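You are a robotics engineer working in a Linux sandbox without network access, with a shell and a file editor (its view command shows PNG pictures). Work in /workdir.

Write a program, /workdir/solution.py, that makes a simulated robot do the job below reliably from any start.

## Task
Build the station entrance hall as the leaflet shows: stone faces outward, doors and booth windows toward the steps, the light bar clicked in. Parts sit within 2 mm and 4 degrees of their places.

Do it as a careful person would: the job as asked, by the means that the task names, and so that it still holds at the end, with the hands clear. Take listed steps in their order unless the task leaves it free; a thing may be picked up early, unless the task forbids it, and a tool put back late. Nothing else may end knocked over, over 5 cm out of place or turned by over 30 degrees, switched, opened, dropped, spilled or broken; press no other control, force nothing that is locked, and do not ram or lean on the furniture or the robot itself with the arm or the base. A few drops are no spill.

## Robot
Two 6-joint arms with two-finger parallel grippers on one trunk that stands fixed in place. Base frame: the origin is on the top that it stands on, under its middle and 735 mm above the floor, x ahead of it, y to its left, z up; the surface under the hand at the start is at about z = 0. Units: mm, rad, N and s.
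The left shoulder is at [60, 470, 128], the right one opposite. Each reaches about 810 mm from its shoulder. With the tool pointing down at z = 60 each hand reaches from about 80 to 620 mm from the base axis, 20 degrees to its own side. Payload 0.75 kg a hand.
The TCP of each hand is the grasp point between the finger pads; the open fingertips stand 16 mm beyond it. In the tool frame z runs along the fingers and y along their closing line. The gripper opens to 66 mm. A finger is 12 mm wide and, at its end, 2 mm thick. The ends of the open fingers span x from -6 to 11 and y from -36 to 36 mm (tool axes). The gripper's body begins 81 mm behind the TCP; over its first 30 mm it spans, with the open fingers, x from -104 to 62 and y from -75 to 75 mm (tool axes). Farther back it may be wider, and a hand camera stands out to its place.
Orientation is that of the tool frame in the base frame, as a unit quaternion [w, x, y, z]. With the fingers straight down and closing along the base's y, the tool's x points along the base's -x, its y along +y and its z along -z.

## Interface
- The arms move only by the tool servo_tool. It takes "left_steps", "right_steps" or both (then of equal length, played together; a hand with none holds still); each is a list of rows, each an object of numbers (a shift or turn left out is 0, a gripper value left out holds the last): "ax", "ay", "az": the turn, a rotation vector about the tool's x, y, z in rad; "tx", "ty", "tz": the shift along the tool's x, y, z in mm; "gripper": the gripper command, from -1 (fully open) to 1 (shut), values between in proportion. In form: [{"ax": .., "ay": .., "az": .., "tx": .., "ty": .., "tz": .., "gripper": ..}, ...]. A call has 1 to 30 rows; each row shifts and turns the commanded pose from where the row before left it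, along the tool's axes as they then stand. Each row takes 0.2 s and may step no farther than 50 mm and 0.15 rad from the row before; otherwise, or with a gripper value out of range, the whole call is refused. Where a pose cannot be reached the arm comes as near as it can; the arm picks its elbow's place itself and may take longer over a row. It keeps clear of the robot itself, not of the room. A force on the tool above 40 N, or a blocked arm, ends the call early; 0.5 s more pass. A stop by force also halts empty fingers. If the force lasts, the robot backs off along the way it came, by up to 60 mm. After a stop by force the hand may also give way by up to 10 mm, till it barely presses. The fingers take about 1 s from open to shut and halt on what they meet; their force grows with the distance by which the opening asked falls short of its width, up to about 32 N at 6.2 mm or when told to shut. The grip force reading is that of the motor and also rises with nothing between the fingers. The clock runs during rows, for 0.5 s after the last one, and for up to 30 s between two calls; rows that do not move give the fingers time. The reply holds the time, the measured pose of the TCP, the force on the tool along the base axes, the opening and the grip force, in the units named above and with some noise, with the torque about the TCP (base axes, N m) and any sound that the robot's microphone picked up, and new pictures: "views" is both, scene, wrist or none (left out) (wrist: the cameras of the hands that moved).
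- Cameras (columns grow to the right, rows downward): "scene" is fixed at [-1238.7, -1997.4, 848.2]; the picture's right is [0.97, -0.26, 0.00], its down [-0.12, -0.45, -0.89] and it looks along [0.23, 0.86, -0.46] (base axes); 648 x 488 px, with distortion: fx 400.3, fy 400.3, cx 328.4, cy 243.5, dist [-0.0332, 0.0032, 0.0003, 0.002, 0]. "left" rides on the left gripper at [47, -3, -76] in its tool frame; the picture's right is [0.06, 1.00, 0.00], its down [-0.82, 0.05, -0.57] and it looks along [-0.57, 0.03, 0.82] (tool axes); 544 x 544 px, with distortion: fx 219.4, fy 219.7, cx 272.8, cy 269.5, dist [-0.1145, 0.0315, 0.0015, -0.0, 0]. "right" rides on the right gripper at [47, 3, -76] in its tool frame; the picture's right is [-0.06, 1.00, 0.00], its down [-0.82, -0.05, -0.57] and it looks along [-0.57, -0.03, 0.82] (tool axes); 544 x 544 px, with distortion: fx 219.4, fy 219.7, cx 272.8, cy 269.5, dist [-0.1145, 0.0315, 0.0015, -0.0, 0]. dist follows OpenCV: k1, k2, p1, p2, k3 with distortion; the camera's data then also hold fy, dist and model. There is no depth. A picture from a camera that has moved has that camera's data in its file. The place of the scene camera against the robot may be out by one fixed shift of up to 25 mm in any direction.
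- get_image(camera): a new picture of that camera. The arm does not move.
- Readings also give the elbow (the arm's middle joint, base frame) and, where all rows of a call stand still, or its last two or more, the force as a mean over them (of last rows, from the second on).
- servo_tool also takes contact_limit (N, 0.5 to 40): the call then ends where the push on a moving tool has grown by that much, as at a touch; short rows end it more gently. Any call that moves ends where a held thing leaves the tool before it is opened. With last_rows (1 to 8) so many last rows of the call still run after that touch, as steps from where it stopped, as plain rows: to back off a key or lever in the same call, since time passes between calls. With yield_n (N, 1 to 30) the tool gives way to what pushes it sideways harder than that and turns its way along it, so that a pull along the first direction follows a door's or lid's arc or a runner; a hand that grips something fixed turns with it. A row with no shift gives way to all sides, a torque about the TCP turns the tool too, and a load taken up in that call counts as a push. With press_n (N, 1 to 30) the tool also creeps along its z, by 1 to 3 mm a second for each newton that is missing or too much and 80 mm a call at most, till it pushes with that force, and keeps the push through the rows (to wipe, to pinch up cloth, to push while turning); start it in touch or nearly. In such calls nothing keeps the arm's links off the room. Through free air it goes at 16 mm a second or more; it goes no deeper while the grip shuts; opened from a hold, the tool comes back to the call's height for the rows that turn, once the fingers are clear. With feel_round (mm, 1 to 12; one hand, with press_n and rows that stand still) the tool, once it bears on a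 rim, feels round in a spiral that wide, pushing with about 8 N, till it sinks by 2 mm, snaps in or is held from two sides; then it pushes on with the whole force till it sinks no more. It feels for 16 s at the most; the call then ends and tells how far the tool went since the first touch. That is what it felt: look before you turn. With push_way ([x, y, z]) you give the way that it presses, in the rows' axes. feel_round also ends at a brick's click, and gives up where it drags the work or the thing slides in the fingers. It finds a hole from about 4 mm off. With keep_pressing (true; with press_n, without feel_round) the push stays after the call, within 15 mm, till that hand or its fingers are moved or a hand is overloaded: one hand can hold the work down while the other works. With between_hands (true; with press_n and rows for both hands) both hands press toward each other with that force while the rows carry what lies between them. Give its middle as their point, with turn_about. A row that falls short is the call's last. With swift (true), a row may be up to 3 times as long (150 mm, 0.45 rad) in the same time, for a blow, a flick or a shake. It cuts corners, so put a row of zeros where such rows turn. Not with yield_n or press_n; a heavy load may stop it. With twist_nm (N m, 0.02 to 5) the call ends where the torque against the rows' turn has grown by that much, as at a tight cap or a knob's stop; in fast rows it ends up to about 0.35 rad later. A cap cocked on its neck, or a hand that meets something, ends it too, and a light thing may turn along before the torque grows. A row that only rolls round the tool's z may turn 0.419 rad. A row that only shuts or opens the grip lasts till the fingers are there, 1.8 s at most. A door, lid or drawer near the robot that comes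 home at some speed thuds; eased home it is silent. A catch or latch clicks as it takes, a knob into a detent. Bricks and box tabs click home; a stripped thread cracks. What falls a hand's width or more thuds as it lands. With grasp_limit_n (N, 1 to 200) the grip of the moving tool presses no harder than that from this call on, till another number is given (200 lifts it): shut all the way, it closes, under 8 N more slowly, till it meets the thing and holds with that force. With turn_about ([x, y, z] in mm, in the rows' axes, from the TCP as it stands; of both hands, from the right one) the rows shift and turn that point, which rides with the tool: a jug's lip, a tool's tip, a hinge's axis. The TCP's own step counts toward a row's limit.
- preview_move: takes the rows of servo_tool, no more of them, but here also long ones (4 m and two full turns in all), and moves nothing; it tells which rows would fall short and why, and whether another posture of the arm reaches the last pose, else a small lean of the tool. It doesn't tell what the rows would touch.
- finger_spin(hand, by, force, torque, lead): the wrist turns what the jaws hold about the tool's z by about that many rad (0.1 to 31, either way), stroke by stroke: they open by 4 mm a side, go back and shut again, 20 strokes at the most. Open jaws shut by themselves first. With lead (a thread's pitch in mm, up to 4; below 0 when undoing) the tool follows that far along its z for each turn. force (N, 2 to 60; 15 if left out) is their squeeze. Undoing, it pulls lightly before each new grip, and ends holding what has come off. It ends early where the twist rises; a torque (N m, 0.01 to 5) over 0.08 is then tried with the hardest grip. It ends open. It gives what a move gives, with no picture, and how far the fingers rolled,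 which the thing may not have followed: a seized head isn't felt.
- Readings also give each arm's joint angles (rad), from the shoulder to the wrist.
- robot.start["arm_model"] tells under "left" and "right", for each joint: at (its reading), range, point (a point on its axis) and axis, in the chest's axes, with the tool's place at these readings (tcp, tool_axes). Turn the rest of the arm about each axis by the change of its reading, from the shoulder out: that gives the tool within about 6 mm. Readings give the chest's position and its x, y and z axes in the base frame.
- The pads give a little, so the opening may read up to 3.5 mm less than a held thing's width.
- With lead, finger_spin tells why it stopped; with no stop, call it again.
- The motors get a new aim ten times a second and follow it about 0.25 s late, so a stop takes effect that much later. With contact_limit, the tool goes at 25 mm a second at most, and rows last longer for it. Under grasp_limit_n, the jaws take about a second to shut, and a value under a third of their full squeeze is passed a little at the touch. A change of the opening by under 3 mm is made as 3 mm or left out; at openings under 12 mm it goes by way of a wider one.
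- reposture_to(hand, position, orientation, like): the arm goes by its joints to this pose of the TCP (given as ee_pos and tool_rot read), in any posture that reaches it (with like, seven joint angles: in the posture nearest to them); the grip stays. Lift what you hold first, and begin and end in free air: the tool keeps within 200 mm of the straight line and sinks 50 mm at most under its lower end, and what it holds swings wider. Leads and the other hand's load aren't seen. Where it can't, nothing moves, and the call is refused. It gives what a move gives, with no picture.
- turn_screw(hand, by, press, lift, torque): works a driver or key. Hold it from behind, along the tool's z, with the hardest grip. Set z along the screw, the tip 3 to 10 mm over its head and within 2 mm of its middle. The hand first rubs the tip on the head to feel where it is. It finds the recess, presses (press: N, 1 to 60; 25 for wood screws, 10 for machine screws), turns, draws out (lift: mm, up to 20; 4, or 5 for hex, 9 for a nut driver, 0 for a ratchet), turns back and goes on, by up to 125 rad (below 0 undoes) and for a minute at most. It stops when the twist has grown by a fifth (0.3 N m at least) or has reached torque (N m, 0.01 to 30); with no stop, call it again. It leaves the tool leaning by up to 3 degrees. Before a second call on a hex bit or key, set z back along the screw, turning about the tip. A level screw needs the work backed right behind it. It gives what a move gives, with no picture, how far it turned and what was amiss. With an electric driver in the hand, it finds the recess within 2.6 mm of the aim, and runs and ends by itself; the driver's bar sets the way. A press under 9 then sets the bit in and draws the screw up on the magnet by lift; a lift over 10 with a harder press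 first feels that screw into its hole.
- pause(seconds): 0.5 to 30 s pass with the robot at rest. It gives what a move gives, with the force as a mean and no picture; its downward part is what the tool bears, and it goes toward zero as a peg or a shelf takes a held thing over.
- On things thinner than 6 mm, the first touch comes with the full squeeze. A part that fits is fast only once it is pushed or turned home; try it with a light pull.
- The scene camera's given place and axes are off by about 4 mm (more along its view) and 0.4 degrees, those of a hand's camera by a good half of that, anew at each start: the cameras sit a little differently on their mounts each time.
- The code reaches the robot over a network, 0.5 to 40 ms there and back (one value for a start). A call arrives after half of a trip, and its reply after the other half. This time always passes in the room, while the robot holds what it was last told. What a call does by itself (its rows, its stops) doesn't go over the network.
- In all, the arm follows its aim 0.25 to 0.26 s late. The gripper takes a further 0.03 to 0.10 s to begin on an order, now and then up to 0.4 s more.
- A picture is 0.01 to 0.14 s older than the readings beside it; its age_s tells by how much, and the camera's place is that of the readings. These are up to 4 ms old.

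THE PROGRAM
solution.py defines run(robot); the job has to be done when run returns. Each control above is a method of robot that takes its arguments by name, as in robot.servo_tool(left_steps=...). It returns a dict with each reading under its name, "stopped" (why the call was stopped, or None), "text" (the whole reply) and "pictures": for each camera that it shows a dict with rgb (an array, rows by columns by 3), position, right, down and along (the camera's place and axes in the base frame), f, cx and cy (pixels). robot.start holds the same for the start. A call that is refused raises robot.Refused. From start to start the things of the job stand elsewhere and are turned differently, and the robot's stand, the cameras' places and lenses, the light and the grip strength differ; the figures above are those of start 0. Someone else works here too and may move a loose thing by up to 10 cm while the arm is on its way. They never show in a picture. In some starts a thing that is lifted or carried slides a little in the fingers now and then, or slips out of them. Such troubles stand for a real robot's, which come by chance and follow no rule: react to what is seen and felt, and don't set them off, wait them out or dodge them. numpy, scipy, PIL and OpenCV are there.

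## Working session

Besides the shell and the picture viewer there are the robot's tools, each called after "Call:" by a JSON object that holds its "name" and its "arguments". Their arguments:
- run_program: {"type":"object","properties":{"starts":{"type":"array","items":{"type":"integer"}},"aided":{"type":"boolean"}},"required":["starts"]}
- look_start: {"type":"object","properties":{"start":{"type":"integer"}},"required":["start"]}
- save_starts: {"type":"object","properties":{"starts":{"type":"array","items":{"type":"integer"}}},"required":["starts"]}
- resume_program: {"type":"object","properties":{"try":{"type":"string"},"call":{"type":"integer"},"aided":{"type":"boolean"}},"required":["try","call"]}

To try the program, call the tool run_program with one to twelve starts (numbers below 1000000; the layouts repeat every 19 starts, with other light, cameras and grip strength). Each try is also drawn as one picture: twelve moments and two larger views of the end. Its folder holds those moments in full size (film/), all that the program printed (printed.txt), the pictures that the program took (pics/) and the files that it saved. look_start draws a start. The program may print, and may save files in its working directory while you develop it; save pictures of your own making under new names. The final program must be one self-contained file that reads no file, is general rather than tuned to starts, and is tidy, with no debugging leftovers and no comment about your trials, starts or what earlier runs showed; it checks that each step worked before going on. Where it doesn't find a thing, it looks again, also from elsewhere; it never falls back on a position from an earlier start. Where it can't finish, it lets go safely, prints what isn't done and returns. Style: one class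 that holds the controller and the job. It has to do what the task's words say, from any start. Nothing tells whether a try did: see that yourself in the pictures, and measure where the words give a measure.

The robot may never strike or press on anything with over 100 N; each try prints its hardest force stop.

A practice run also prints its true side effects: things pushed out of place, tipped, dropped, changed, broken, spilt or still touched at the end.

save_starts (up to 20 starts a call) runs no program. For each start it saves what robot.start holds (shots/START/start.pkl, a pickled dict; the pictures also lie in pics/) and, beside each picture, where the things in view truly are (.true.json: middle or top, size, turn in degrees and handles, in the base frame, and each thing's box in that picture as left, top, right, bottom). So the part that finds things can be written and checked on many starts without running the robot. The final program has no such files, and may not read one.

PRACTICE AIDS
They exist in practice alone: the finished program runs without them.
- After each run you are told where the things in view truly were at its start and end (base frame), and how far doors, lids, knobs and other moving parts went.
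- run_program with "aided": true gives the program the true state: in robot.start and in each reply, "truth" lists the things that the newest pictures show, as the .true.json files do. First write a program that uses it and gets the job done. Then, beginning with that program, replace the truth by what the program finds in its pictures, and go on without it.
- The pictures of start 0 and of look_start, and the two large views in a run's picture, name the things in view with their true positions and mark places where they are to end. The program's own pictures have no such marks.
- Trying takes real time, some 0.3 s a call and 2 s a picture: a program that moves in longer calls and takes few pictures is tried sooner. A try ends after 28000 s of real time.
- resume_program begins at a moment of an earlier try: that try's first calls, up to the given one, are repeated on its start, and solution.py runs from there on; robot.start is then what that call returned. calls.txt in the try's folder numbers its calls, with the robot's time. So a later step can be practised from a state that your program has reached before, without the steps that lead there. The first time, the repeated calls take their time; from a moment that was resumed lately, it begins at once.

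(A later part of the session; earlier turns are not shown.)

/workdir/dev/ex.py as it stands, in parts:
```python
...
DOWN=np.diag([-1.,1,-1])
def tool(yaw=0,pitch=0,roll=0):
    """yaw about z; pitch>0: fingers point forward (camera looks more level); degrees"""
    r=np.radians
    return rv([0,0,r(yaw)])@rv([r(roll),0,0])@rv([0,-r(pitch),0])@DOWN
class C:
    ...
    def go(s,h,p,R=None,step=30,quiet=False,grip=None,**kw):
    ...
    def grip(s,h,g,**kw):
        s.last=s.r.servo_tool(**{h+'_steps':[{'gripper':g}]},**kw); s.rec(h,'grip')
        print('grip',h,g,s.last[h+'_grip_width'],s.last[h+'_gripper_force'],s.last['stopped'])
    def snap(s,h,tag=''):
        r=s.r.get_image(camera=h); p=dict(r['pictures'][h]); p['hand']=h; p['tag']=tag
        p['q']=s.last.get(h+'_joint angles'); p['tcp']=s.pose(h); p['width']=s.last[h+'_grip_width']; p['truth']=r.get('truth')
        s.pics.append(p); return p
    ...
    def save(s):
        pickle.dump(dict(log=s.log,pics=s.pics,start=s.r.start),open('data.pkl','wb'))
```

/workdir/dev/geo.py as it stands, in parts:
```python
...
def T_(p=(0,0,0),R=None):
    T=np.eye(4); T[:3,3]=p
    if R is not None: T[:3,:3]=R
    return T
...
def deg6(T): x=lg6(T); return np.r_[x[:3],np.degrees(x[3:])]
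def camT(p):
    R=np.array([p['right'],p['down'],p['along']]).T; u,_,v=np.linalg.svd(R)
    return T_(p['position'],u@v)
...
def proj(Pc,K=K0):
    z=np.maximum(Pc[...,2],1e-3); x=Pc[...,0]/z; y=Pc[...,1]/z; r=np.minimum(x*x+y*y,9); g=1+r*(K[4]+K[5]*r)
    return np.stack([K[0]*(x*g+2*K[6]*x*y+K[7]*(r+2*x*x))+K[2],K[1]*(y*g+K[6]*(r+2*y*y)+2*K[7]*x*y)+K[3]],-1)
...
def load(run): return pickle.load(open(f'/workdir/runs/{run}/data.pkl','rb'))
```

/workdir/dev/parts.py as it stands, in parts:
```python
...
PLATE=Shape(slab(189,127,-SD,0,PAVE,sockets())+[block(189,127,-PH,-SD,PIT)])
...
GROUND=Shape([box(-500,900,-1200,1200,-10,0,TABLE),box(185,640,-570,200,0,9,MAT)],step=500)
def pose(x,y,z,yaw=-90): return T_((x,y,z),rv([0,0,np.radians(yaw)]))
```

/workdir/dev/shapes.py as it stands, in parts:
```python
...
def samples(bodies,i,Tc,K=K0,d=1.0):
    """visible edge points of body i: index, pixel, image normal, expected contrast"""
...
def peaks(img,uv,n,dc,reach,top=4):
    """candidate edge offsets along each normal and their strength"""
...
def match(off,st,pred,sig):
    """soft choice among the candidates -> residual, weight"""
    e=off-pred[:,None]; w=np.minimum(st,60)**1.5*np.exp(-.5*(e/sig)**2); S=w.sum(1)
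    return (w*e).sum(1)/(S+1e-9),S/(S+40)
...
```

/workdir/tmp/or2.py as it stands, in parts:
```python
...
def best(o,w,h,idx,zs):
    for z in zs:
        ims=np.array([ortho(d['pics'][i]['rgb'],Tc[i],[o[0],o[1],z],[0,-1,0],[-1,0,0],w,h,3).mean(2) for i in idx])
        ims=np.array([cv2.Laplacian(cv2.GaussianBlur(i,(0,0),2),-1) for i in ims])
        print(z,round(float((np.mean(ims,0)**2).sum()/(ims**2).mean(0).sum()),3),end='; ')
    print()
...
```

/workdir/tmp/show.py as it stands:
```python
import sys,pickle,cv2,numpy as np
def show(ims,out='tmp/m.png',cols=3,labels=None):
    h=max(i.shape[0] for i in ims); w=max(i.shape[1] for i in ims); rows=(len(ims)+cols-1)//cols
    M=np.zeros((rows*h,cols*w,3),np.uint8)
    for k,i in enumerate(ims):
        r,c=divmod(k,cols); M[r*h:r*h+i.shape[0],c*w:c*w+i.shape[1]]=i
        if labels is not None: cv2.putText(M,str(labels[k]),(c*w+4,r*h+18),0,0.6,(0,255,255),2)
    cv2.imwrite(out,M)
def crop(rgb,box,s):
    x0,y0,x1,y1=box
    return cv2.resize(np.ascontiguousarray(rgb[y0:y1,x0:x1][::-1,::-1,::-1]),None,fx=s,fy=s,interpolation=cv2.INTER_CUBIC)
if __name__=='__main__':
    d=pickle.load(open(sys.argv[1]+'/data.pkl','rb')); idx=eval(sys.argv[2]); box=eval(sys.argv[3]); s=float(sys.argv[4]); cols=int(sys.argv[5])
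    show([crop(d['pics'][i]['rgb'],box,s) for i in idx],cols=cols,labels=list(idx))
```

View /workdir/tmp/m.png

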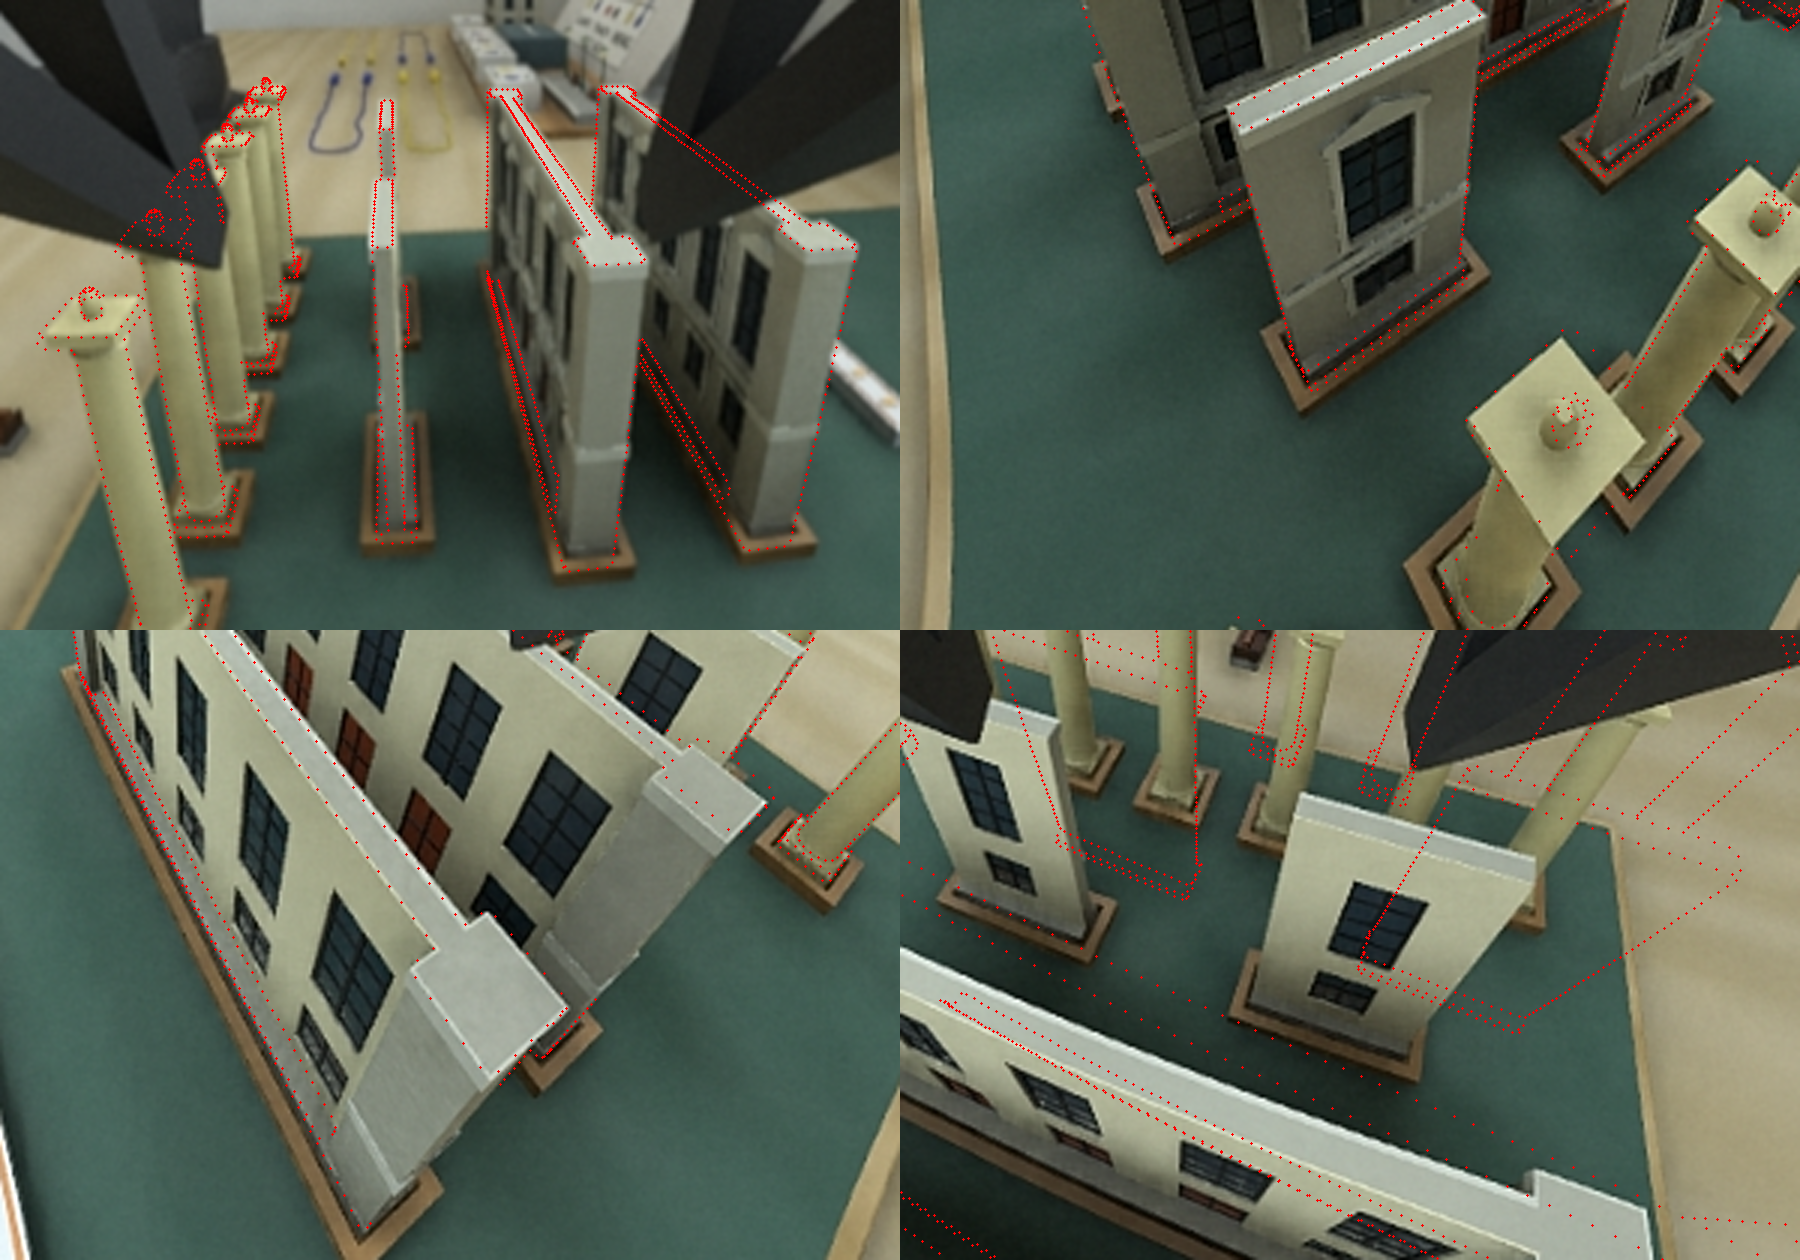

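```bash
cd /workdir && cat > dev/kin.py <<'E'
from geo import *
SIDE_SIGN={'left':1,'right':-1}
L1,L2,L3,A0=305.94,300.,199.73,np.arctan2(60,300)
def Rz(a): c,s=np.cos(a),np.sin(a); return np.array([[c,-s,0],[s,c,0],[0,0,1]])
def Ry(a): c,s=np.cos(a),np.sin(a); return np.array([[c,0,s],[0,1,0],[-s,0,c]])
def qread(h,q):
    q=np.delete(np.array(q,float),2); return q*([-1,1,1,-1,1,-1] if h=='left' else 1)
def chain(h,q):
    S=np.array([60,470*SIDE_SIGN[h],128.]); R1=Rz(q[0]); R2=R1@Ry(q[1]); E=S+R2@[59.75,0,300.03]; R3=R2@Ry(q[2]); W=E+R3[:,2]*L2
    R4=R3@Rz(q[3]); R5=R4@Ry(q[4]); R=R5@Rz(q[5])
    return T_(W+R[:,2]*L3,R),np.array([S,S,E,W,W,W]),np.array([R1[:,2],R1[:,1],R1[:,1],R3[:,2],R4[:,1],R[:,2]])
def fk(h,q): return chain(h,q)[0]
def jac(h,q):
    T,P,A=chain(h,q); return np.vstack([np.cross(A,T[:3,3]-P).T,A.T])
def ik(h,T):
    W=T[:3,3]-L3*T[:3,2]-[60,470*SIDE_SIGN[h],128.]; r=np.hypot(W[0],W[1]); c=(r*r+W[2]**2-L1**2-L2**2)/(2*L1*L2)
    if abs(c)>1: return None
    g=np.arccos(c); a0=np.arctan2(59.75,300.03); q1=np.arctan2(W[1],W[0]); q2=np.arctan2(r,W[2])-np.arctan2(L2*np.sin(g),L1+L2*c)-a0; q3=g+a0
    M=(Rz(q1)@Ry(q2+q3)).T@T[:3,:3]
    return np.array([q1,q2,q3,np.arctan2(M[1,2],M[0,2]),np.arccos(np.clip(M[2,2],-1,1)),np.arctan2(M[2,1],-M[2,0])])
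E
cat > solution.py <<'E'
import sys; sys.path.insert(0,'/workdir/dev')
from ex import *
def run(robot):
    c=C(robot); rng=np.random.default_rng(1)
    try:
        c.go('left',[250,250,263],DOWN)
        c.go('right',[360,-200,170],DOWN)
        for g in (-1,-0.5,0,0.5,1,-1):
            c.grip('right',g); c.snap('right','finger')
        for k in range(9):
            p=np.array([370,-200,120])+rng.uniform(-1,1,3)*[30,35,35]; a=rng.uniform(-1,1,3)*[70,15,12]+[0,-5,0]
            c.go('right',p,tool(*a),quiet=True); c.snap('right','big')
            for j in range(7):
                s=[1,2,4,8][rng.integers(4)]
                p=p+rng.normal(size=3)*s; a=a+rng.normal(size=3)*s*0.3
                c.go('right',p,tool(*a),quiet=True); c.snap('right','small')
        p=np.array([370,-200,120.]); c.go('right',p,DOWN); c.snap('right','big')
        for ax in (1,2):
          for s in [1.5]*8+[-1.5]*12:
            p[ax]+=s; c.go('right',p,DOWN,quiet=True); c.snap('right','line')
    finally: c.save()
E
```

```text
(no output)
```

Call:
{"name": "run_program", "arguments": {"starts": [10,18]}}

```text
start 10: the program ran to its end; ended at 105 s after 240 calls; force stops 0; side effects: none; picture: runs/006_start10/film.png
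truly, at the start (base frame, mm): window wall middle [405.0, 35.0, 59.0], turned -90.0 degrees; door wall middle [350.0, 35.0, 59.0], turned -90.0 degrees; short side wall middle [295.0, 85.0, 59.0], turned -90.0 degrees; double bench middle [151.0, -40.0, 9.0], turned 2.0 degrees; short side wall middle [295.0, -15.0, 59.0], turned -90.0 degrees; double bench middle [115.0, -336.0, 9.0], turned -47.0 degrees; ticket booth middle [117.0, 28.0, 18.0], turned -178.0 degrees; column middle [235.0, 135.0, 62.0], turned -90.0 degrees; column middle [235.0, 95.0, 62.0], turned -90.0 degrees; column middle [235.0, 55.0, 62.0], turned -90.0 degrees; column middle [235.0, 15.0, 62.0], turned -90.0 degrees; column middle [235.0, -25.0, 62.0], turned -90.0 degrees; column middle [235.0, -65.0, 62.0], turned -90.0 degrees; ceiling frame middle [275.0, -435.0, 20.0], turned -90.0 degrees; gabled roof middle [430.0, -450.0, 31.0], turned -90.0 degrees; clock turret middle [474.0, -186.0, 31.0], turned -12.0 degrees
truly, at the end (base frame, mm): window wall middle [405.0, 35.0, 59.0], turned -90.0 degrees; door wall middle [350.0, 35.0, 59.0], turned -90.0 degrees; short side wall middle [295.0, 85.0, 59.0], turned -90.0 degrees; short side wall middle [295.0, -15.0, 59.0], turned -90.0 degrees; ticket booth middle [117.0, 28.0, 18.0], turned -178.0 degrees; column middle [235.0, 135.0, 62.0], turned -90.0 degrees; column middle [235.0, 95.0, 62.0], turned -90.0 degrees; column middle [235.0, 55.0, 62.0], turned -90.0 degrees; column middle [235.0, 15.0, 62.0], turned -90.0 degrees; column middle [235.0, -25.0, 62.0], turned -90.0 degrees; column middle [235.0, -65.0, 62.0], turned -90.0 degrees; ceiling frame middle [275.0, -435.0, 20.0], turned -90.0 degrees; gabled roof middle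 [430.0, -450.0, 31.0], turned -90.0 degrees; clock turret middle [474.0, -186.0, 31.0], turned -12.0 degrees; dome middle [477.0, -255.0, 24.0], turned 31.0 degrees; light bar middle [128.0, -170.0, 4.0], turned 83.0 degrees
go left [250. 250. 263.] err [-0.4 -2.5  1. ] [-0.2 -0.1  0.3] None [1.8, -2.3, 0.9] 1.8
go right [ 360. -200.  170.] err [0.7 1.9 5.9] [ 0.3 -0.5 -0.1] None [0.6, 1.3, 2.1] 3.3
grip right -1 66.0 0.0 None
grip right -0.5 49.9 0.2 None
grip right 0 33.1 0.0 None
grip right 0.5 17.0 0.0 None
grip right 1 0.0 25.7 None
grip right -1 65.5 0.0 None
go right [ 370. -200.  120.] err [1.  3.2 4. ] [ 0.8 -0.2 -0.1] None [-0.5, 0.3, 1.4] 76.4

start 18: the program ran to its end; ended at 112 s after 240 calls; force stops 0; side effects: none; picture: runs/006_start18/film.png
truly, at the start (base frame, mm): window wall middle [405.0, 35.0, 59.0], turned -90.0 degrees; door wall middle [350.0, 35.0, 59.0], turned -90.0 degrees; short side wall middle [295.0, 85.0, 59.0], turned -90.0 degrees; double bench middle [166.0, -71.0, 9.0], turned -88.0 degrees; short side wall middle [295.0, -15.0, 59.0], turned -90.0 degrees; double bench middle [97.0, -328.0, 9.0], turned 103.0 degrees; ticket booth middle [105.0, -74.0, 18.0], turned -54.0 degrees; column middle [235.0, 135.0, 62.0], turned -90.0 degrees; column middle [235.0, 95.0, 62.0], turned -90.0 degrees; column middle [235.0, 55.0, 62.0], turned -90.0 degrees; column middle [235.0, 15.0, 62.0], turned -90.0 degrees; column middle [235.0, -25.0, 62.0], turned -90.0 degrees; column middle [235.0, -65.0, 62.0], turned -90.0 degrees; ceiling frame middle [275.0, -435.0, 20.0], turned -90.0 degrees; gabled roof middle [430.0, -450.0, 31.0], turned -90.0 degrees; clock turret middle [459.0, -76.0, 31.0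], turned -180.0 degrees
truly, at the end (base frame, mm): window wall middle [405.0, 35.0, 59.0], turned -90.0 degrees; door wall middle [350.0, 35.0, 59.0], turned -90.0 degrees; short side wall middle [295.0, 85.0, 59.0], turned -90.0 degrees; double bench middle [166.0, -71.0, 9.0], turned -88.0 degrees; short side wall middle [295.0, -15.0, 59.0], turned -90.0 degrees; double bench middle [97.0, -328.0, 9.0], turned 103.0 degrees; ticket booth middle [105.0, -74.0, 18.0], turned -54.0 degrees; column middle [235.0, 135.0, 62.0], turned -90.0 degrees; column middle [235.0, 95.0, 62.0], turned -90.0 degrees; column middle [235.0, 55.0, 62.0], turned -90.0 degrees; column middle [235.0, 15.0, 62.0], turned -90.0 degrees; column middle [235.0, -25.0, 62.0], turned -90.0 degrees; column middle [235.0, -65.0, 62.0], turned -90.0 degrees; ceiling frame middle [275.0, -435.0, 20.0], turned -90.0 degrees; gabled roof middle [430.0, -450.0, 31.0], turned -90.0 degrees; clock turret middle [459.0, -76.0, 31.0], turned -180.0 degrees
go left [250. 250. 263.] err [ 0.3 -2.   0.2] [-0.5 -0.1  0.2] None [1.8, -3.0, 2.4] 2.0
go right [ 360. -200.  170.] err [ 1.3 -2.1  6.2] [ 0.3 -0.5  0.1] None [0.1, 0.7, 2.1] 3.3
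grip right -1 66.0 0.1 None
grip right -0.5 50.0 0.1 None
grip right 0 33.0 0.1 None
grip right 0.5 17.0 0.0 None
grip right 1 0.0 25.8 None
grip right -1 66.0 0.0 None
go right [ 370. -200.  120.] err [1.7 1.9 3.7] [ 0.5 -0.6 -0.1] None [0.4, 1.1, 1.1] 81.2
```

```bash
cd /workdir
cat > tmp/loc6.py <<'E'
import sys; sys.path[:0]=['dev','tmp']
from parts import *
from kin import *
def locate(img,Tc,bodies,i,stages,coarse=0):
    sh,T=bodies[i]
    def S(Tc):
        k,uv,nn,dc=samples(bodies,i,Tc); ok=(sh.pts[k,2]>-.1)&((uv[:,1]<215+np.clip(abs(uv[:,0]-277)-80,0,200)*.3)|((abs(uv[:,0]-277)<60+(uv[:,1]-225)*.3))); return k[ok],uv[ok],nn[ok],dc[ok]
    if coarse:
        k,uv,nn,dc=S(Tc); off,st=peaks(img,uv,nn,dc,coarse,8); best=[]
        f=lambda A:((proj(ap(inv(A)@T,sh.pts[k]))-uv)*nn).sum(1)
        for a in np.arange(-.14,.141,.015):
            for b in np.arange(-.14,.141,.015):
              for c in(-.05,0,.05):
                A=Tc@ex6([0,0,0,a,b,c]); best.append((match(off,st,f(A),2.5)[1].sum(),a,b,c))
        Tc=Tc@ex6([0,0,0,*max(best)[1:]])
    for reach,sigs in stages:
        k,uv,nn,dc=S(Tc); off,st=peaks(img,uv,nn,dc,reach)
        for sig in sigs:
            f=lambda A:((proj(ap(inv(A)@T,sh.pts[k]))-uv)*nn).sum(1); p0=f(Tc); e,w=match(off,st,p0,sig)
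            J=np.array([(f(Tc@ex6(x))-p0)/1e-5 for x in np.eye(6)*1e-5]).T
            x=np.linalg.solve(J.T@(J*w[:,None])+np.diag([.01]*3+[10]*3),J.T@(w*e)); Tc=Tc@ex6(x)
    return Tc,np.sqrt((w*e*e).sum()/w.sum()),w.sum()/len(w)
if __name__=='__main__':
  for run in sys.argv[1:]:
    d=load(run); bodies=[(PLATE,pose(352,-200,21)),(GROUND,np.eye(4))]; out=[]; E=np.eye(4)
    for j,p in enumerate(d['pics']):
        img=p['rgb'].astype(np.float32); T0=camT(p)
        Tc,rms,fr=locate(img,T0@E,bodies,0,[(12,[6,5,4,3]),(5,[3,2,1.5]),(3,[1,.8,.7])],36 if j==0 or p['tag']=='big' else 0)
        if fr>.7: E=inv(T0)@Tc
        out.append((Tc,rms,fr))
    print(np.round([o[1] for o in out],2)[::6],np.round([o[2] for o in out],2)[::6], min(o[2] for o in out))
    pickle.dump(out,open(f'tmp/loc_{run}.pkl','wb'))
E
time python3 tmp/loc6.py 006_start10 006_start18
cat > tmp/bl.py <<'E'
import sys; sys.path[:0]=['dev','tmp']
from kin import *
from show import show
def data(run):
    d=load(run); L=pickle.load(open(f'tmp/loc_{run}.pkl','rb')); lg=[l for l in d['log'] if l['h']=='right'][1:]
    qc=np.array([ik('right',T_(*l['cmd'])) for l in lg]); qm=np.array([ik('right',T_(*p['tcp'])) for p in d['pics']])
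    qr=np.array([qread('right',p['q']) for p in d['pics']])
    X=[inv(T_(*p['tcp']))@camT(p) for p in d['pics']]; X=ex6(np.mean([lg6(x) for x in X],0))
    qt=np.array([ik('right',l[0]@inv(X)) for l in L]); return qc,qr,qm,qt
def plot(series,w=900,h=190):
    im=np.full((h,w,3),255,np.uint8); lo=min(s.min() for s in series); hi=max(s.max() for s in series)
    for s,c in zip(series,[(255,0,0),(0,0,255),(0,150,0)]):
        pts=np.c_[np.linspace(40,w-5,len(s)),h-10-(s-lo)/(hi-lo)*(h-20)].astype(np.int32); cv2.polylines(im,[pts],0,c); [cv2.circle(im,tuple(map(int,p)),2,c,-1) for p in pts]
    cv2.putText(im,'%.2f'%hi,(0,14),0,.45,0); cv2.putText(im,'%.2f'%lo,(0,h-4),0,.45,0); cv2.line(im,(0,h-1),(w,h-1),0); return im
if __name__=='__main__':
    ims=[]
    D=[data(r) for r in('006_start10','006_start18')]
    for j in range(6):
        for qc,qr,qm,qt in D:
            e=np.degrees(qt-qr)[:,j]; ims.append(plot([np.degrees(qr-qc)[:,j],e-e.mean()])); cv2.putText(ims[-1],'j%d mean %.2f'%(j+1,e.mean()),(60,14),0,.5,0)
    show(ims,cols=2)
E
python3 tmp/bl.py
```

```text
[0.2  0.19 0.18 0.17 0.21 0.18 0.18 0.16 0.16 0.17 0.17 0.18 0.19 0.21 0.21 0.21 0.2  0.2  0.21 0.21] [0.91 0.89 0.91 0.91 0.91 0.91 0.91 0.91 0.91 0.9  0.91 0.9  0.91 0.9  0.9  0.9  0.89 0.9  0.9  0.9 ] 0.891151489539665
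[0.18 0.18 0.18 0.17 0.21 0.18 0.17 0.17 0.16 0.19 0.17 0.17 0.19 0.19 0.19 0.2  0.2  0.19 0.19 0.19] [0.9  0.91 0.91 0.91 0.91 0.91 0.91 0.91 0.91 0.9  0.91 0.9  0.91 0.9  0.9  0.9  0.9  0.9  0.9  0.9 ] 0.8833517985534148
real	0m22.426s
user	0m41.067s
sys	0m1.430s
```

View /workdir/tmp/m.png

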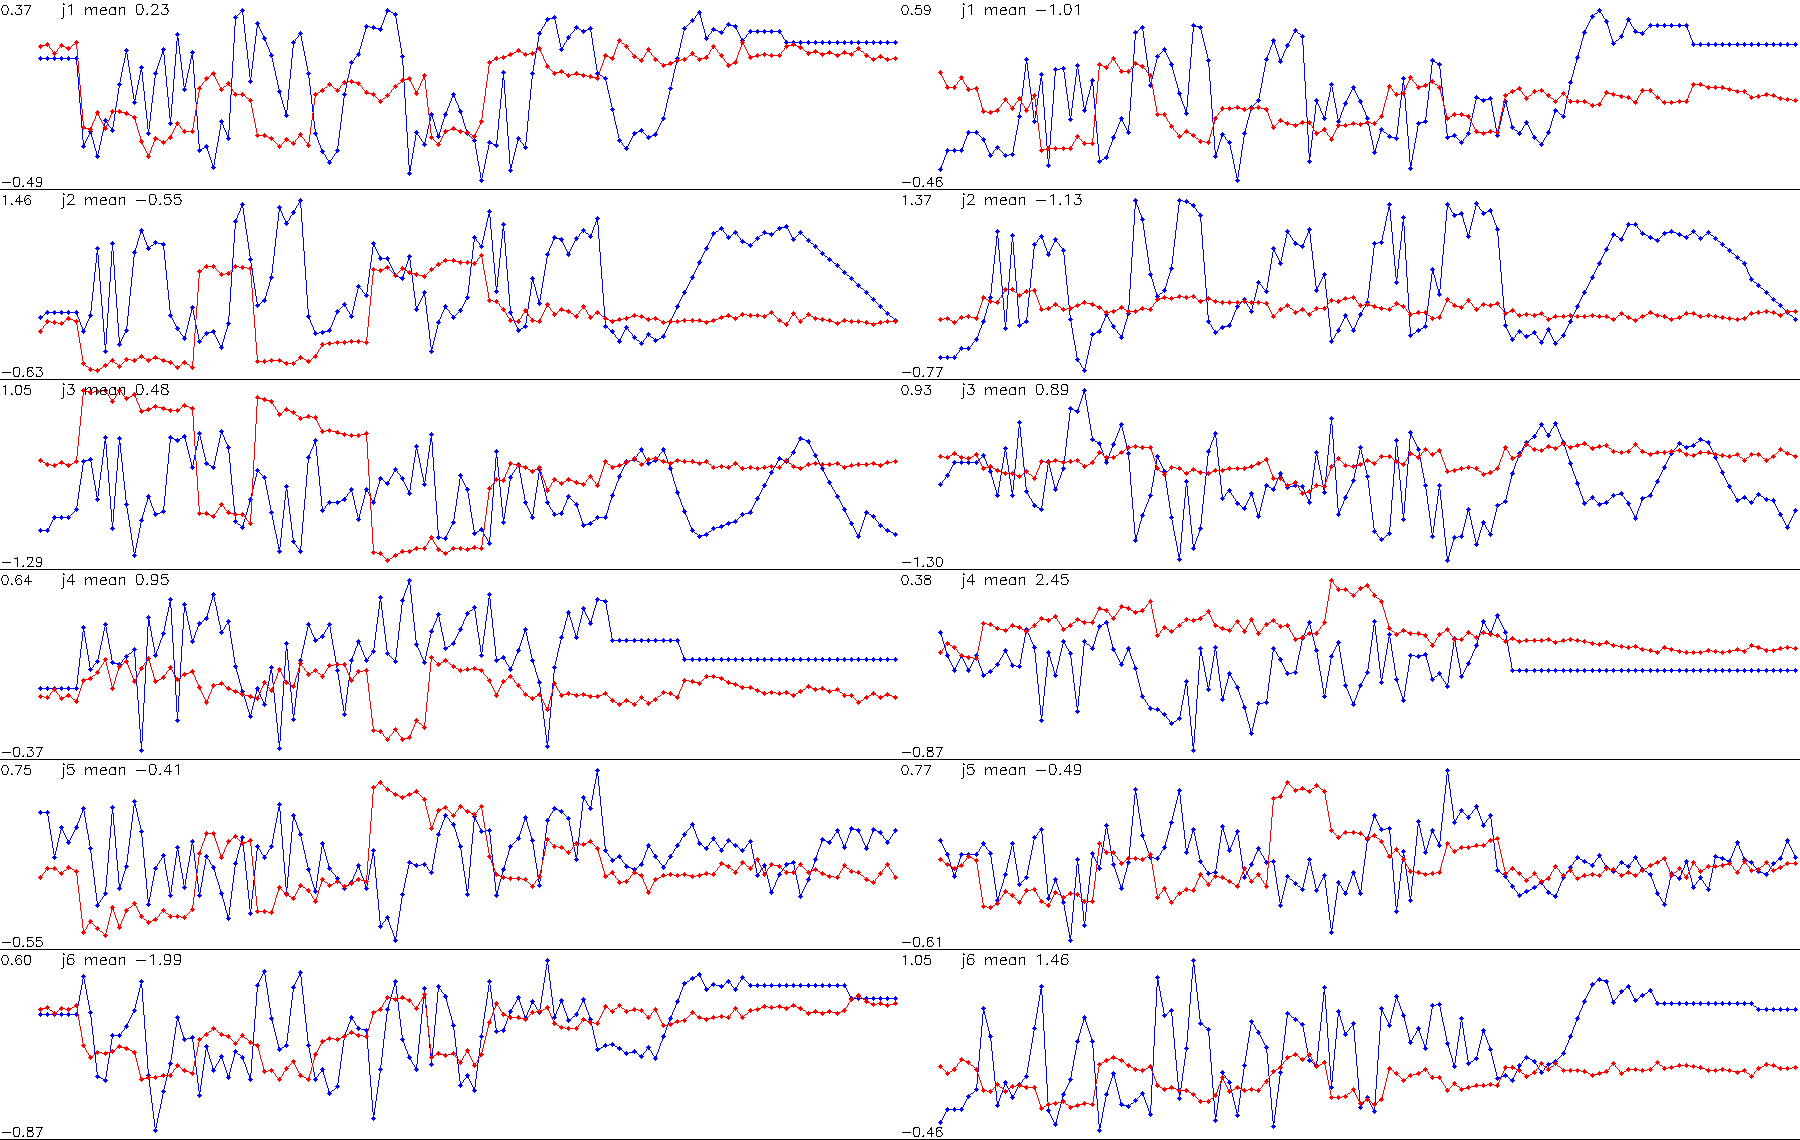

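```bash
cd /workdir && cat > tmp/cal.py <<'E'
import sys; sys.path[:0]=['dev','tmp']
from kin import *
from scipy.optimize import least_squares
def grav(h,q):
    T,P,A=chain(h,q); pts=[(P[1]+P[2])/2,P[2]*.5+P[3]*.5,P[3]+T[:3,2]*100]; ms=[.8,.9,.9]; fr=[1,2,5]
    return np.array([sum(m*A[j]@np.cross(p-P[j],[0,0,-9.81e-3]) for p,m,f in zip(pts,ms,fr) if f>=j) for j in range(6)])
def get(run):
    d=load(run)
    if run.startswith('006'): Tc=[l[0] for l in pickle.load(open(f'tmp/loc_{run}.pkl','rb'))]; P=d['pics']
    elif run.startswith('005'):
        Tc=pickle.load(open('tmp/fitall.pkl','rb'))[0]; k=[i for i in range(42) if i not in(12,13,18,28,35,41)]; Tc=Tc[k]; P=[d['pics'][i] for i in k]
    X=ex6(np.mean([lg6(inv(T_(*p['tcp']))@camT(p)) for p in P],0))
    print('X',deg6(X),np.std([deg6(inv(T_(*p['tcp']))@camT(p)) for p in P],0))
    Q=[ik('right',camT(p)@inv(X)) for p in P]
    return Q,Tc,X,np.array([grav('right',q) for q in Q])
def model(x,q,g,X): return ex6(x[6:12])@fk('right',q+x[:6]+x[18:24]*g)@ex6(x[12:18])@X
for run in('005_start0','006_start10','006_start18'):
    Q,Tc,X,G=get(run)
    for name,sg in (('joint',[.05]*6+[1e-6]*18),('joint+eye',[.05]*6+[1e-6]*6+[3]*3+[.01]*3+[1e-6]*6),('joint+eye+sag',[.05]*6+[1e-6]*6+[3]*3+[.01]*3+[.01]*6),('all',[.05]*6+[5]*3+[.02]*3+[5]*3+[.03]*3+[.01]*6)):
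        sg=np.array(sg)
        R=lambda x:np.array([deg6(inv(model(x,q,g,X))@T) for q,g,T in zip(Q,G,Tc)])
        x=least_squares(lambda u:np.r_[(R(u*sg)/([.2]*3+[.06]*3)).ravel(),u],np.zeros(24),loss='soft_l1').x*sg
        print(run,name,'res',R(x).std(0)); 
        if name!='joint':print('     dq',np.degrees(x[:6]),'base',x[6:9],np.degrees(x[9:12]),'eye',x[12:15],np.degrees(x[15:18]),'sag',np.degrees(x[18:]))
E
python3 tmp/cal.py
```

```text
X [ 46.56   2.96 -75.34 -26.92 -28.48  90.16] [0.35 0.62 0.25 0.09 0.07 0.07]
005_start0 joint res [2.64 2.66 2.66 0.16 0.24 0.21]
005_start0 joint+eye res [2.61 2.42 2.09 0.17 0.22 0.2 ]
     dq [ 0.67 -0.83  1.19 -0.24 -2.78  1.09] base [-0.  0.  0.] [-0. -0. -0.] eye [ 2.19 -0.59 -4.05] [ 0.34 -0.28  0.04] sag [-0.  0. -0.  0.  0.  0.]
005_start0 joint+eye+sag res [2.67 1.92 2.01 0.2  0.22 0.28]
     dq [ 0.72 -1.57  2.95 -0.28 -2.65  1.15] base [-0. -0.  0.] [-0. -0. -0.] eye [ 2.09 -0.54 -2.8 ] [ 0.31 -0.26  0.04] sag [-0.    0.09 -0.45  0.39  0.68  0.  ]
005_start0 all res [0.6  0.6  0.59 0.15 0.11 0.1 ]
     dq [ 0.82  0.1   0.02 -0.43 -2.44  0.36] base [-2.39  2.13  2.9 ] [ 0.21  0.02 -0.9 ] eye [ 1.57 -0.57 -1.33] [ 0.18 -0.2   0.13] sag [ 0.    0.01 -0.04  0.15  0.13  0.  ]
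X [ 46.73   3.45 -75.44 -26.85 -28.52  90.21] [0.46 0.3  0.19 0.05 0.05 0.05]
006_start10 joint res [1.6  1.68 1.01 0.09 0.07 0.04]
006_start10 joint+eye res [0.38 0.4  0.35 0.08 0.05 0.06]
     dq [-0.29 -0.51  0.59  1.01 -0.49 -2.53] base [ 0. -0. -0.] [ 0. -0. -0.] eye [ 2.5   3.43 -0.58] [ 0.04 -0.04 -0.08] sag [-0.  0. -0. -0.  0.  0.]
006_start10 joint+eye+sag res [0.38 0.42 0.17 0.07 0.06 0.05]
     dq [-0.28 -0.84  1.87  1.02 -0.41 -2.52] base [ 0. -0. -0.] [ 0. -0. -0.] eye [ 2.48  3.34 -0.22] [ 0.05 -0.05 -0.08] sag [ 0.    0.05 -0.35  0.01  0.46  0.  ]
006_start10 all res [0.19 0.25 0.15 0.06 0.05 0.03]
     dq [ 0.09  0.15  0.42  1.12 -0.12 -1.9 ] base [-0.27 -3.78 -2.54] [-0.26  0.11 -0.26] eye [ 2.62  3.29 -0.88] [ 0.04 -0.04 -0.6 ] sag [ 0.   -0.03 -0.24 -0.33  0.22  0.  ]
X [ 47.94   2.75 -75.33 -26.84 -28.5   90.23] [0.34 0.68 0.19 0.06 0.06 0.05]
006_start18 joint res [0.97 0.67 0.68 0.15 0.09 0.06]
006_start18 joint+eye res [0.37 0.39 0.31 0.08 0.05 0.04]
     dq [-1.01 -0.6   0.71  2.72 -0.92  1.24] base [-0. -0.  0.] [ 0. -0. -0.] eye [ 1.28 -1.99 -2.86] [ 0.28 -0.08  0.05] sag [ 0.  0. -0. -0.  0.  0.]
006_start18 joint+eye+sag res [0.37 0.41 0.17 0.07 0.06 0.04]
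     dq [-1.01 -0.85  1.79  2.72 -0.9   1.25] base [0. 0. 0.] [ 0. -0. -0.] eye [ 1.27 -2.06 -2.76] [ 0.29 -0.08  0.05] sag [ 0.    0.04 -0.29 -0.17  0.27  0.  ]
006_start18 all res [0.2  0.24 0.17 0.07 0.05 0.03]
     dq [-0.66  0.17  0.31  2.85 -0.71  1.05] base [ 0.12 -3.45 -1.02] [-0.15 -0.03 -0.2 ] eye [ 1.34 -2.07 -2.99] [ 0.28 -0.08  0.36] sag [ 0.   -0.03 -0.12 -0.33  0.09  0.  ]
```

```bash
cd /workdir && cat > tmp/cal2.py <<'E'
import sys; sys.path[:0]=['dev','tmp']
from kin import *
from scipy.optimize import least_squares
for run in('005_start0','006_start10','006_start18'):
    P=[p for p in load(run)['pics'] if p['hand']=='right']
    X=ex6(np.mean([lg6(inv(T_(*p['tcp']))@camT(p)) for p in P],0))
    for nm,src in(('tcp',[T_(*p['tcp']) for p in P]),('fk',[fk('right',qread('right',p['q'])) for p in P])):
        C=[camT(p) for p in P]
        def R(x):
            o=[]
            for T,c in zip(src,C):
                M=T@X@ex6(x[:6]); M[:3,:3]=rv(x[9:12])@M[:3,:3]; M[:3,3]+=x[6:9]; o.append(deg6(inv(M)@c))
            return np.array(o)
        x=least_squares(lambda x:np.r_[(R(x)*[1,1,1,3,3,3]).ravel(),x*.01],np.zeros(12)).x
        print(run,nm,R(x).std(0),'X',deg6(X@ex6(x[:6])),'world',x[6:9],np.degrees(x[9:]))
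    D=np.array([fk('right',qread('right',p['q']))[:3,3]-p['tcp'][0] for p in P]); print(D.mean(0),D.std(0))
E
python3 tmp/cal2.py
```

```text
005_start0 tcp [0.25 0.17 0.16 0.06 0.07 0.07] X [ 47.04   2.82 -75.66 -26.88 -28.54  90.21] world [ 0.8   0.35 -0.19] [0.04 0.03 0.09]
005_start0 fk [0.25 0.25 0.24 0.05 0.06 0.06] X [ 47.03   2.9  -75.71 -26.89 -28.56  90.24] world [ 0.71  0.17 -0.24] [0.04 0.01 0.08]
[ 0.05  0.13 -0.04] [0.24 0.26 0.33]
006_start10 tcp [0.17 0.19 0.14 0.04 0.04 0.05] X [ 47.     2.82 -75.62 -26.87 -28.51  90.19] world [ 0.29  0.8  -0.19] [-0.02  0.   -0.02]
006_start10 fk [0.17 0.24 0.25 0.05 0.04 0.05] X [ 47.02   2.85 -75.62 -26.9  -28.57  90.28] world [ 0.16  0.76 -0.19] [-0.02  0.02  0.01]
[ 0.12  0.04 -0.02] [0.22 0.24 0.32]
006_start18 tcp [0.16 0.18 0.15 0.05 0.05 0.05] X [ 46.99   2.8  -75.72 -26.87 -28.52  90.2 ] world [-1.21 -0.1  -0.35] [ 0.01  0.04 -0.02]
006_start18 fk [0.25 0.24 0.27 0.05 0.06 0.05] X [ 46.99   2.89 -75.33 -26.9  -28.56  90.21] world [-1.3  -0.3   0.02] [-0.    0.04 -0.06]
[ 0.06  0.17 -0.02] [0.24 0.28 0.29]
```

```bash
cd /workdir
cat > solution.py <<'E'
import sys; sys.path.insert(0,'/workdir/dev')
from ex import *
import kin
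def run(robot):
    c=C(robot)
    def go(h,p,R):
        q=kin.ik(h,kin.T_(p,R)); print(h,q)
        if q is not None and q[2]>.35 and abs(q[5])<2.9 and q[4]<2.1: c.go(h,p,R,quiet=True); return True
    try:
        go('right',[300,-170,230],tool(0,0))
        go('left',[300,120,230],tool(0,0))
        go('left',[300,60,260],tool(-90,55))
        for yaw in (0,45,90,135,170):
            go('right',[300,-130,220],tool(yaw,0)); c.snap('left','hand'); c.pics[-1]['other']=c.pose('right')
        c.grip('right',1)
        for yaw in (90,0):
            go('right',[300,-90,240],tool(yaw,0)); c.snap('left','hand'); c.pics[-1]['other']=c.pose('right')
        go('left',[300,120,260],tool(-45,0)); go('right',[300,-250,230],tool(0,0))
        for h,p in(('right',[480,-250,180]),('left',[300,330,80])):
            go(h,p,tool(0,-10))
            for g in (-1,-0.5,0,0.5,1):
                c.grip(h,g); c.snap(h,'finger')
    finally: c.save()
E
```

```text
(no output)
```

Call:
{"name": "run_program", "arguments": {"starts": [18], "aided": true}}

```text
start 18: the program ran to its end; ended at 43 s after 42 calls; force stops 0; side effects: none; picture: runs/007_start18/film.png
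truly, at the start (base frame, mm): window wall middle [405.0, 35.0, 59.0], turned -90.0 degrees; door wall middle [350.0, 35.0, 59.0], turned -90.0 degrees; short side wall middle [295.0, 85.0, 59.0], turned -90.0 degrees; double bench middle [166.0, -71.0, 9.0], turned -88.0 degrees; short side wall middle [295.0, -15.0, 59.0], turned -90.0 degrees; double bench middle [97.0, -328.0, 9.0], turned 103.0 degrees; ticket booth middle [105.0, -74.0, 18.0], turned -54.0 degrees; column middle [235.0, 135.0, 62.0], turned -90.0 degrees; column middle [235.0, 95.0, 62.0], turned -90.0 degrees; column middle [235.0, 55.0, 62.0], turned -90.0 degrees; column middle [235.0, 15.0, 62.0], turned -90.0 degrees; column middle [235.0, -25.0, 62.0], turned -90.0 degrees; column middle [235.0, -65.0, 62.0], turned -90.0 degrees; ceiling frame middle [275.0, -435.0, 20.0], turned -90.0 degrees; gabled roof middle [430.0, -450.0, 31.0], turned -90.0 degrees; clock turret middle [459.0, -76.0, 31.0], turned -180.0 degrees
truly, at the end (base frame, mm): window wall middle [405.0, 35.0, 59.0], turned -90.0 degrees; door wall middle [350.0, 35.0, 59.0], turned -90.0 degrees; short side wall middle [295.0, 85.0, 59.0], turned -90.0 degrees; short side wall middle [295.0, -15.0, 59.0], turned -90.0 degrees; double bench middle [97.0, -328.0, 9.0], turned 103.0 degrees; ticket booth middle [105.0, -74.0, 18.0], turned -54.0 degrees; column middle [235.0, 135.0, 62.0], turned -90.0 degrees; column middle [235.0, 95.0, 62.0], turned -90.0 degrees; column middle [235.0, 55.0, 62.0], turned -90.0 degrees; column middle [235.0, 15.0, 62.0], turned -90.0 degrees; column middle [235.0, -25.0, 62.0], turned -90.0 degrees; column middle [235.0, -65.0, 62.0], turned -90.0 degrees; ceiling frame middle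 [275.0, -435.0, 20.0], turned -90.0 degrees; gabled roof middle [430.0, -450.0, 31.0], turned -90.0 degrees; clock turret middle [459.0, -76.0, 31.0], turned -180.0 degrees; dome middle [386.0, -330.0, 24.0], turned -174.0 degrees
right [0.9  0.08 1.46 0.   1.6  0.9 ]
left [-0.97  0.23  1.27  0.    1.65 -0.97]
left [-0.8  -0.04  1.79 -0.9   0.82  1.22]
right [0.96 0.19 1.35 0.   1.6  0.96]
right [0.96 0.19 1.35 0.   1.6  0.17]
right [ 0.96  0.19  1.35  0.    1.6  -0.61]
right [ 0.96  0.19  1.35  0.    1.6  -1.4 ]
right [ 0.96  0.19  1.35  0.    1.6  -2.01]
grip right 1 0.0 22.9 None
right [ 1.01  0.33  1.09  0.    1.73 -0.56]
right [1.01 0.33 1.09 0.   1.73 1.01]
left [-0.97  0.24  1.15  0.    1.75 -0.18]
right [ 0.74 -0.11  1.69  0.    1.56  0.74]
right [0.45 0.54 0.95 0.08 1.8  0.46]
grip right -1 66.0 0.1 None
grip right -0.5 50.0 0.1 None
grip right 0 33.0 0.1 None
grip right 0.5 17.0 0.1 None
grip right 1 0.0 26.0 None
left [-0.47 -0.03  2.14 -0.08  1.19 -0.43]
grip left -1 66.0 0.1 None
grip left -0.5 50.0 0.0 None
grip left 0 33.0 0.0 None
grip left 0.5 17.0 0.1 None
grip left 1 0.0 25.3 None
```

```bash
cd /workdir && python3 tmp/show.py runs/007_start18 "[0,1,2,3,4,5,12,14,16]" "(0,60,544,480)" 1.15 3
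```

```text
(no output)
```

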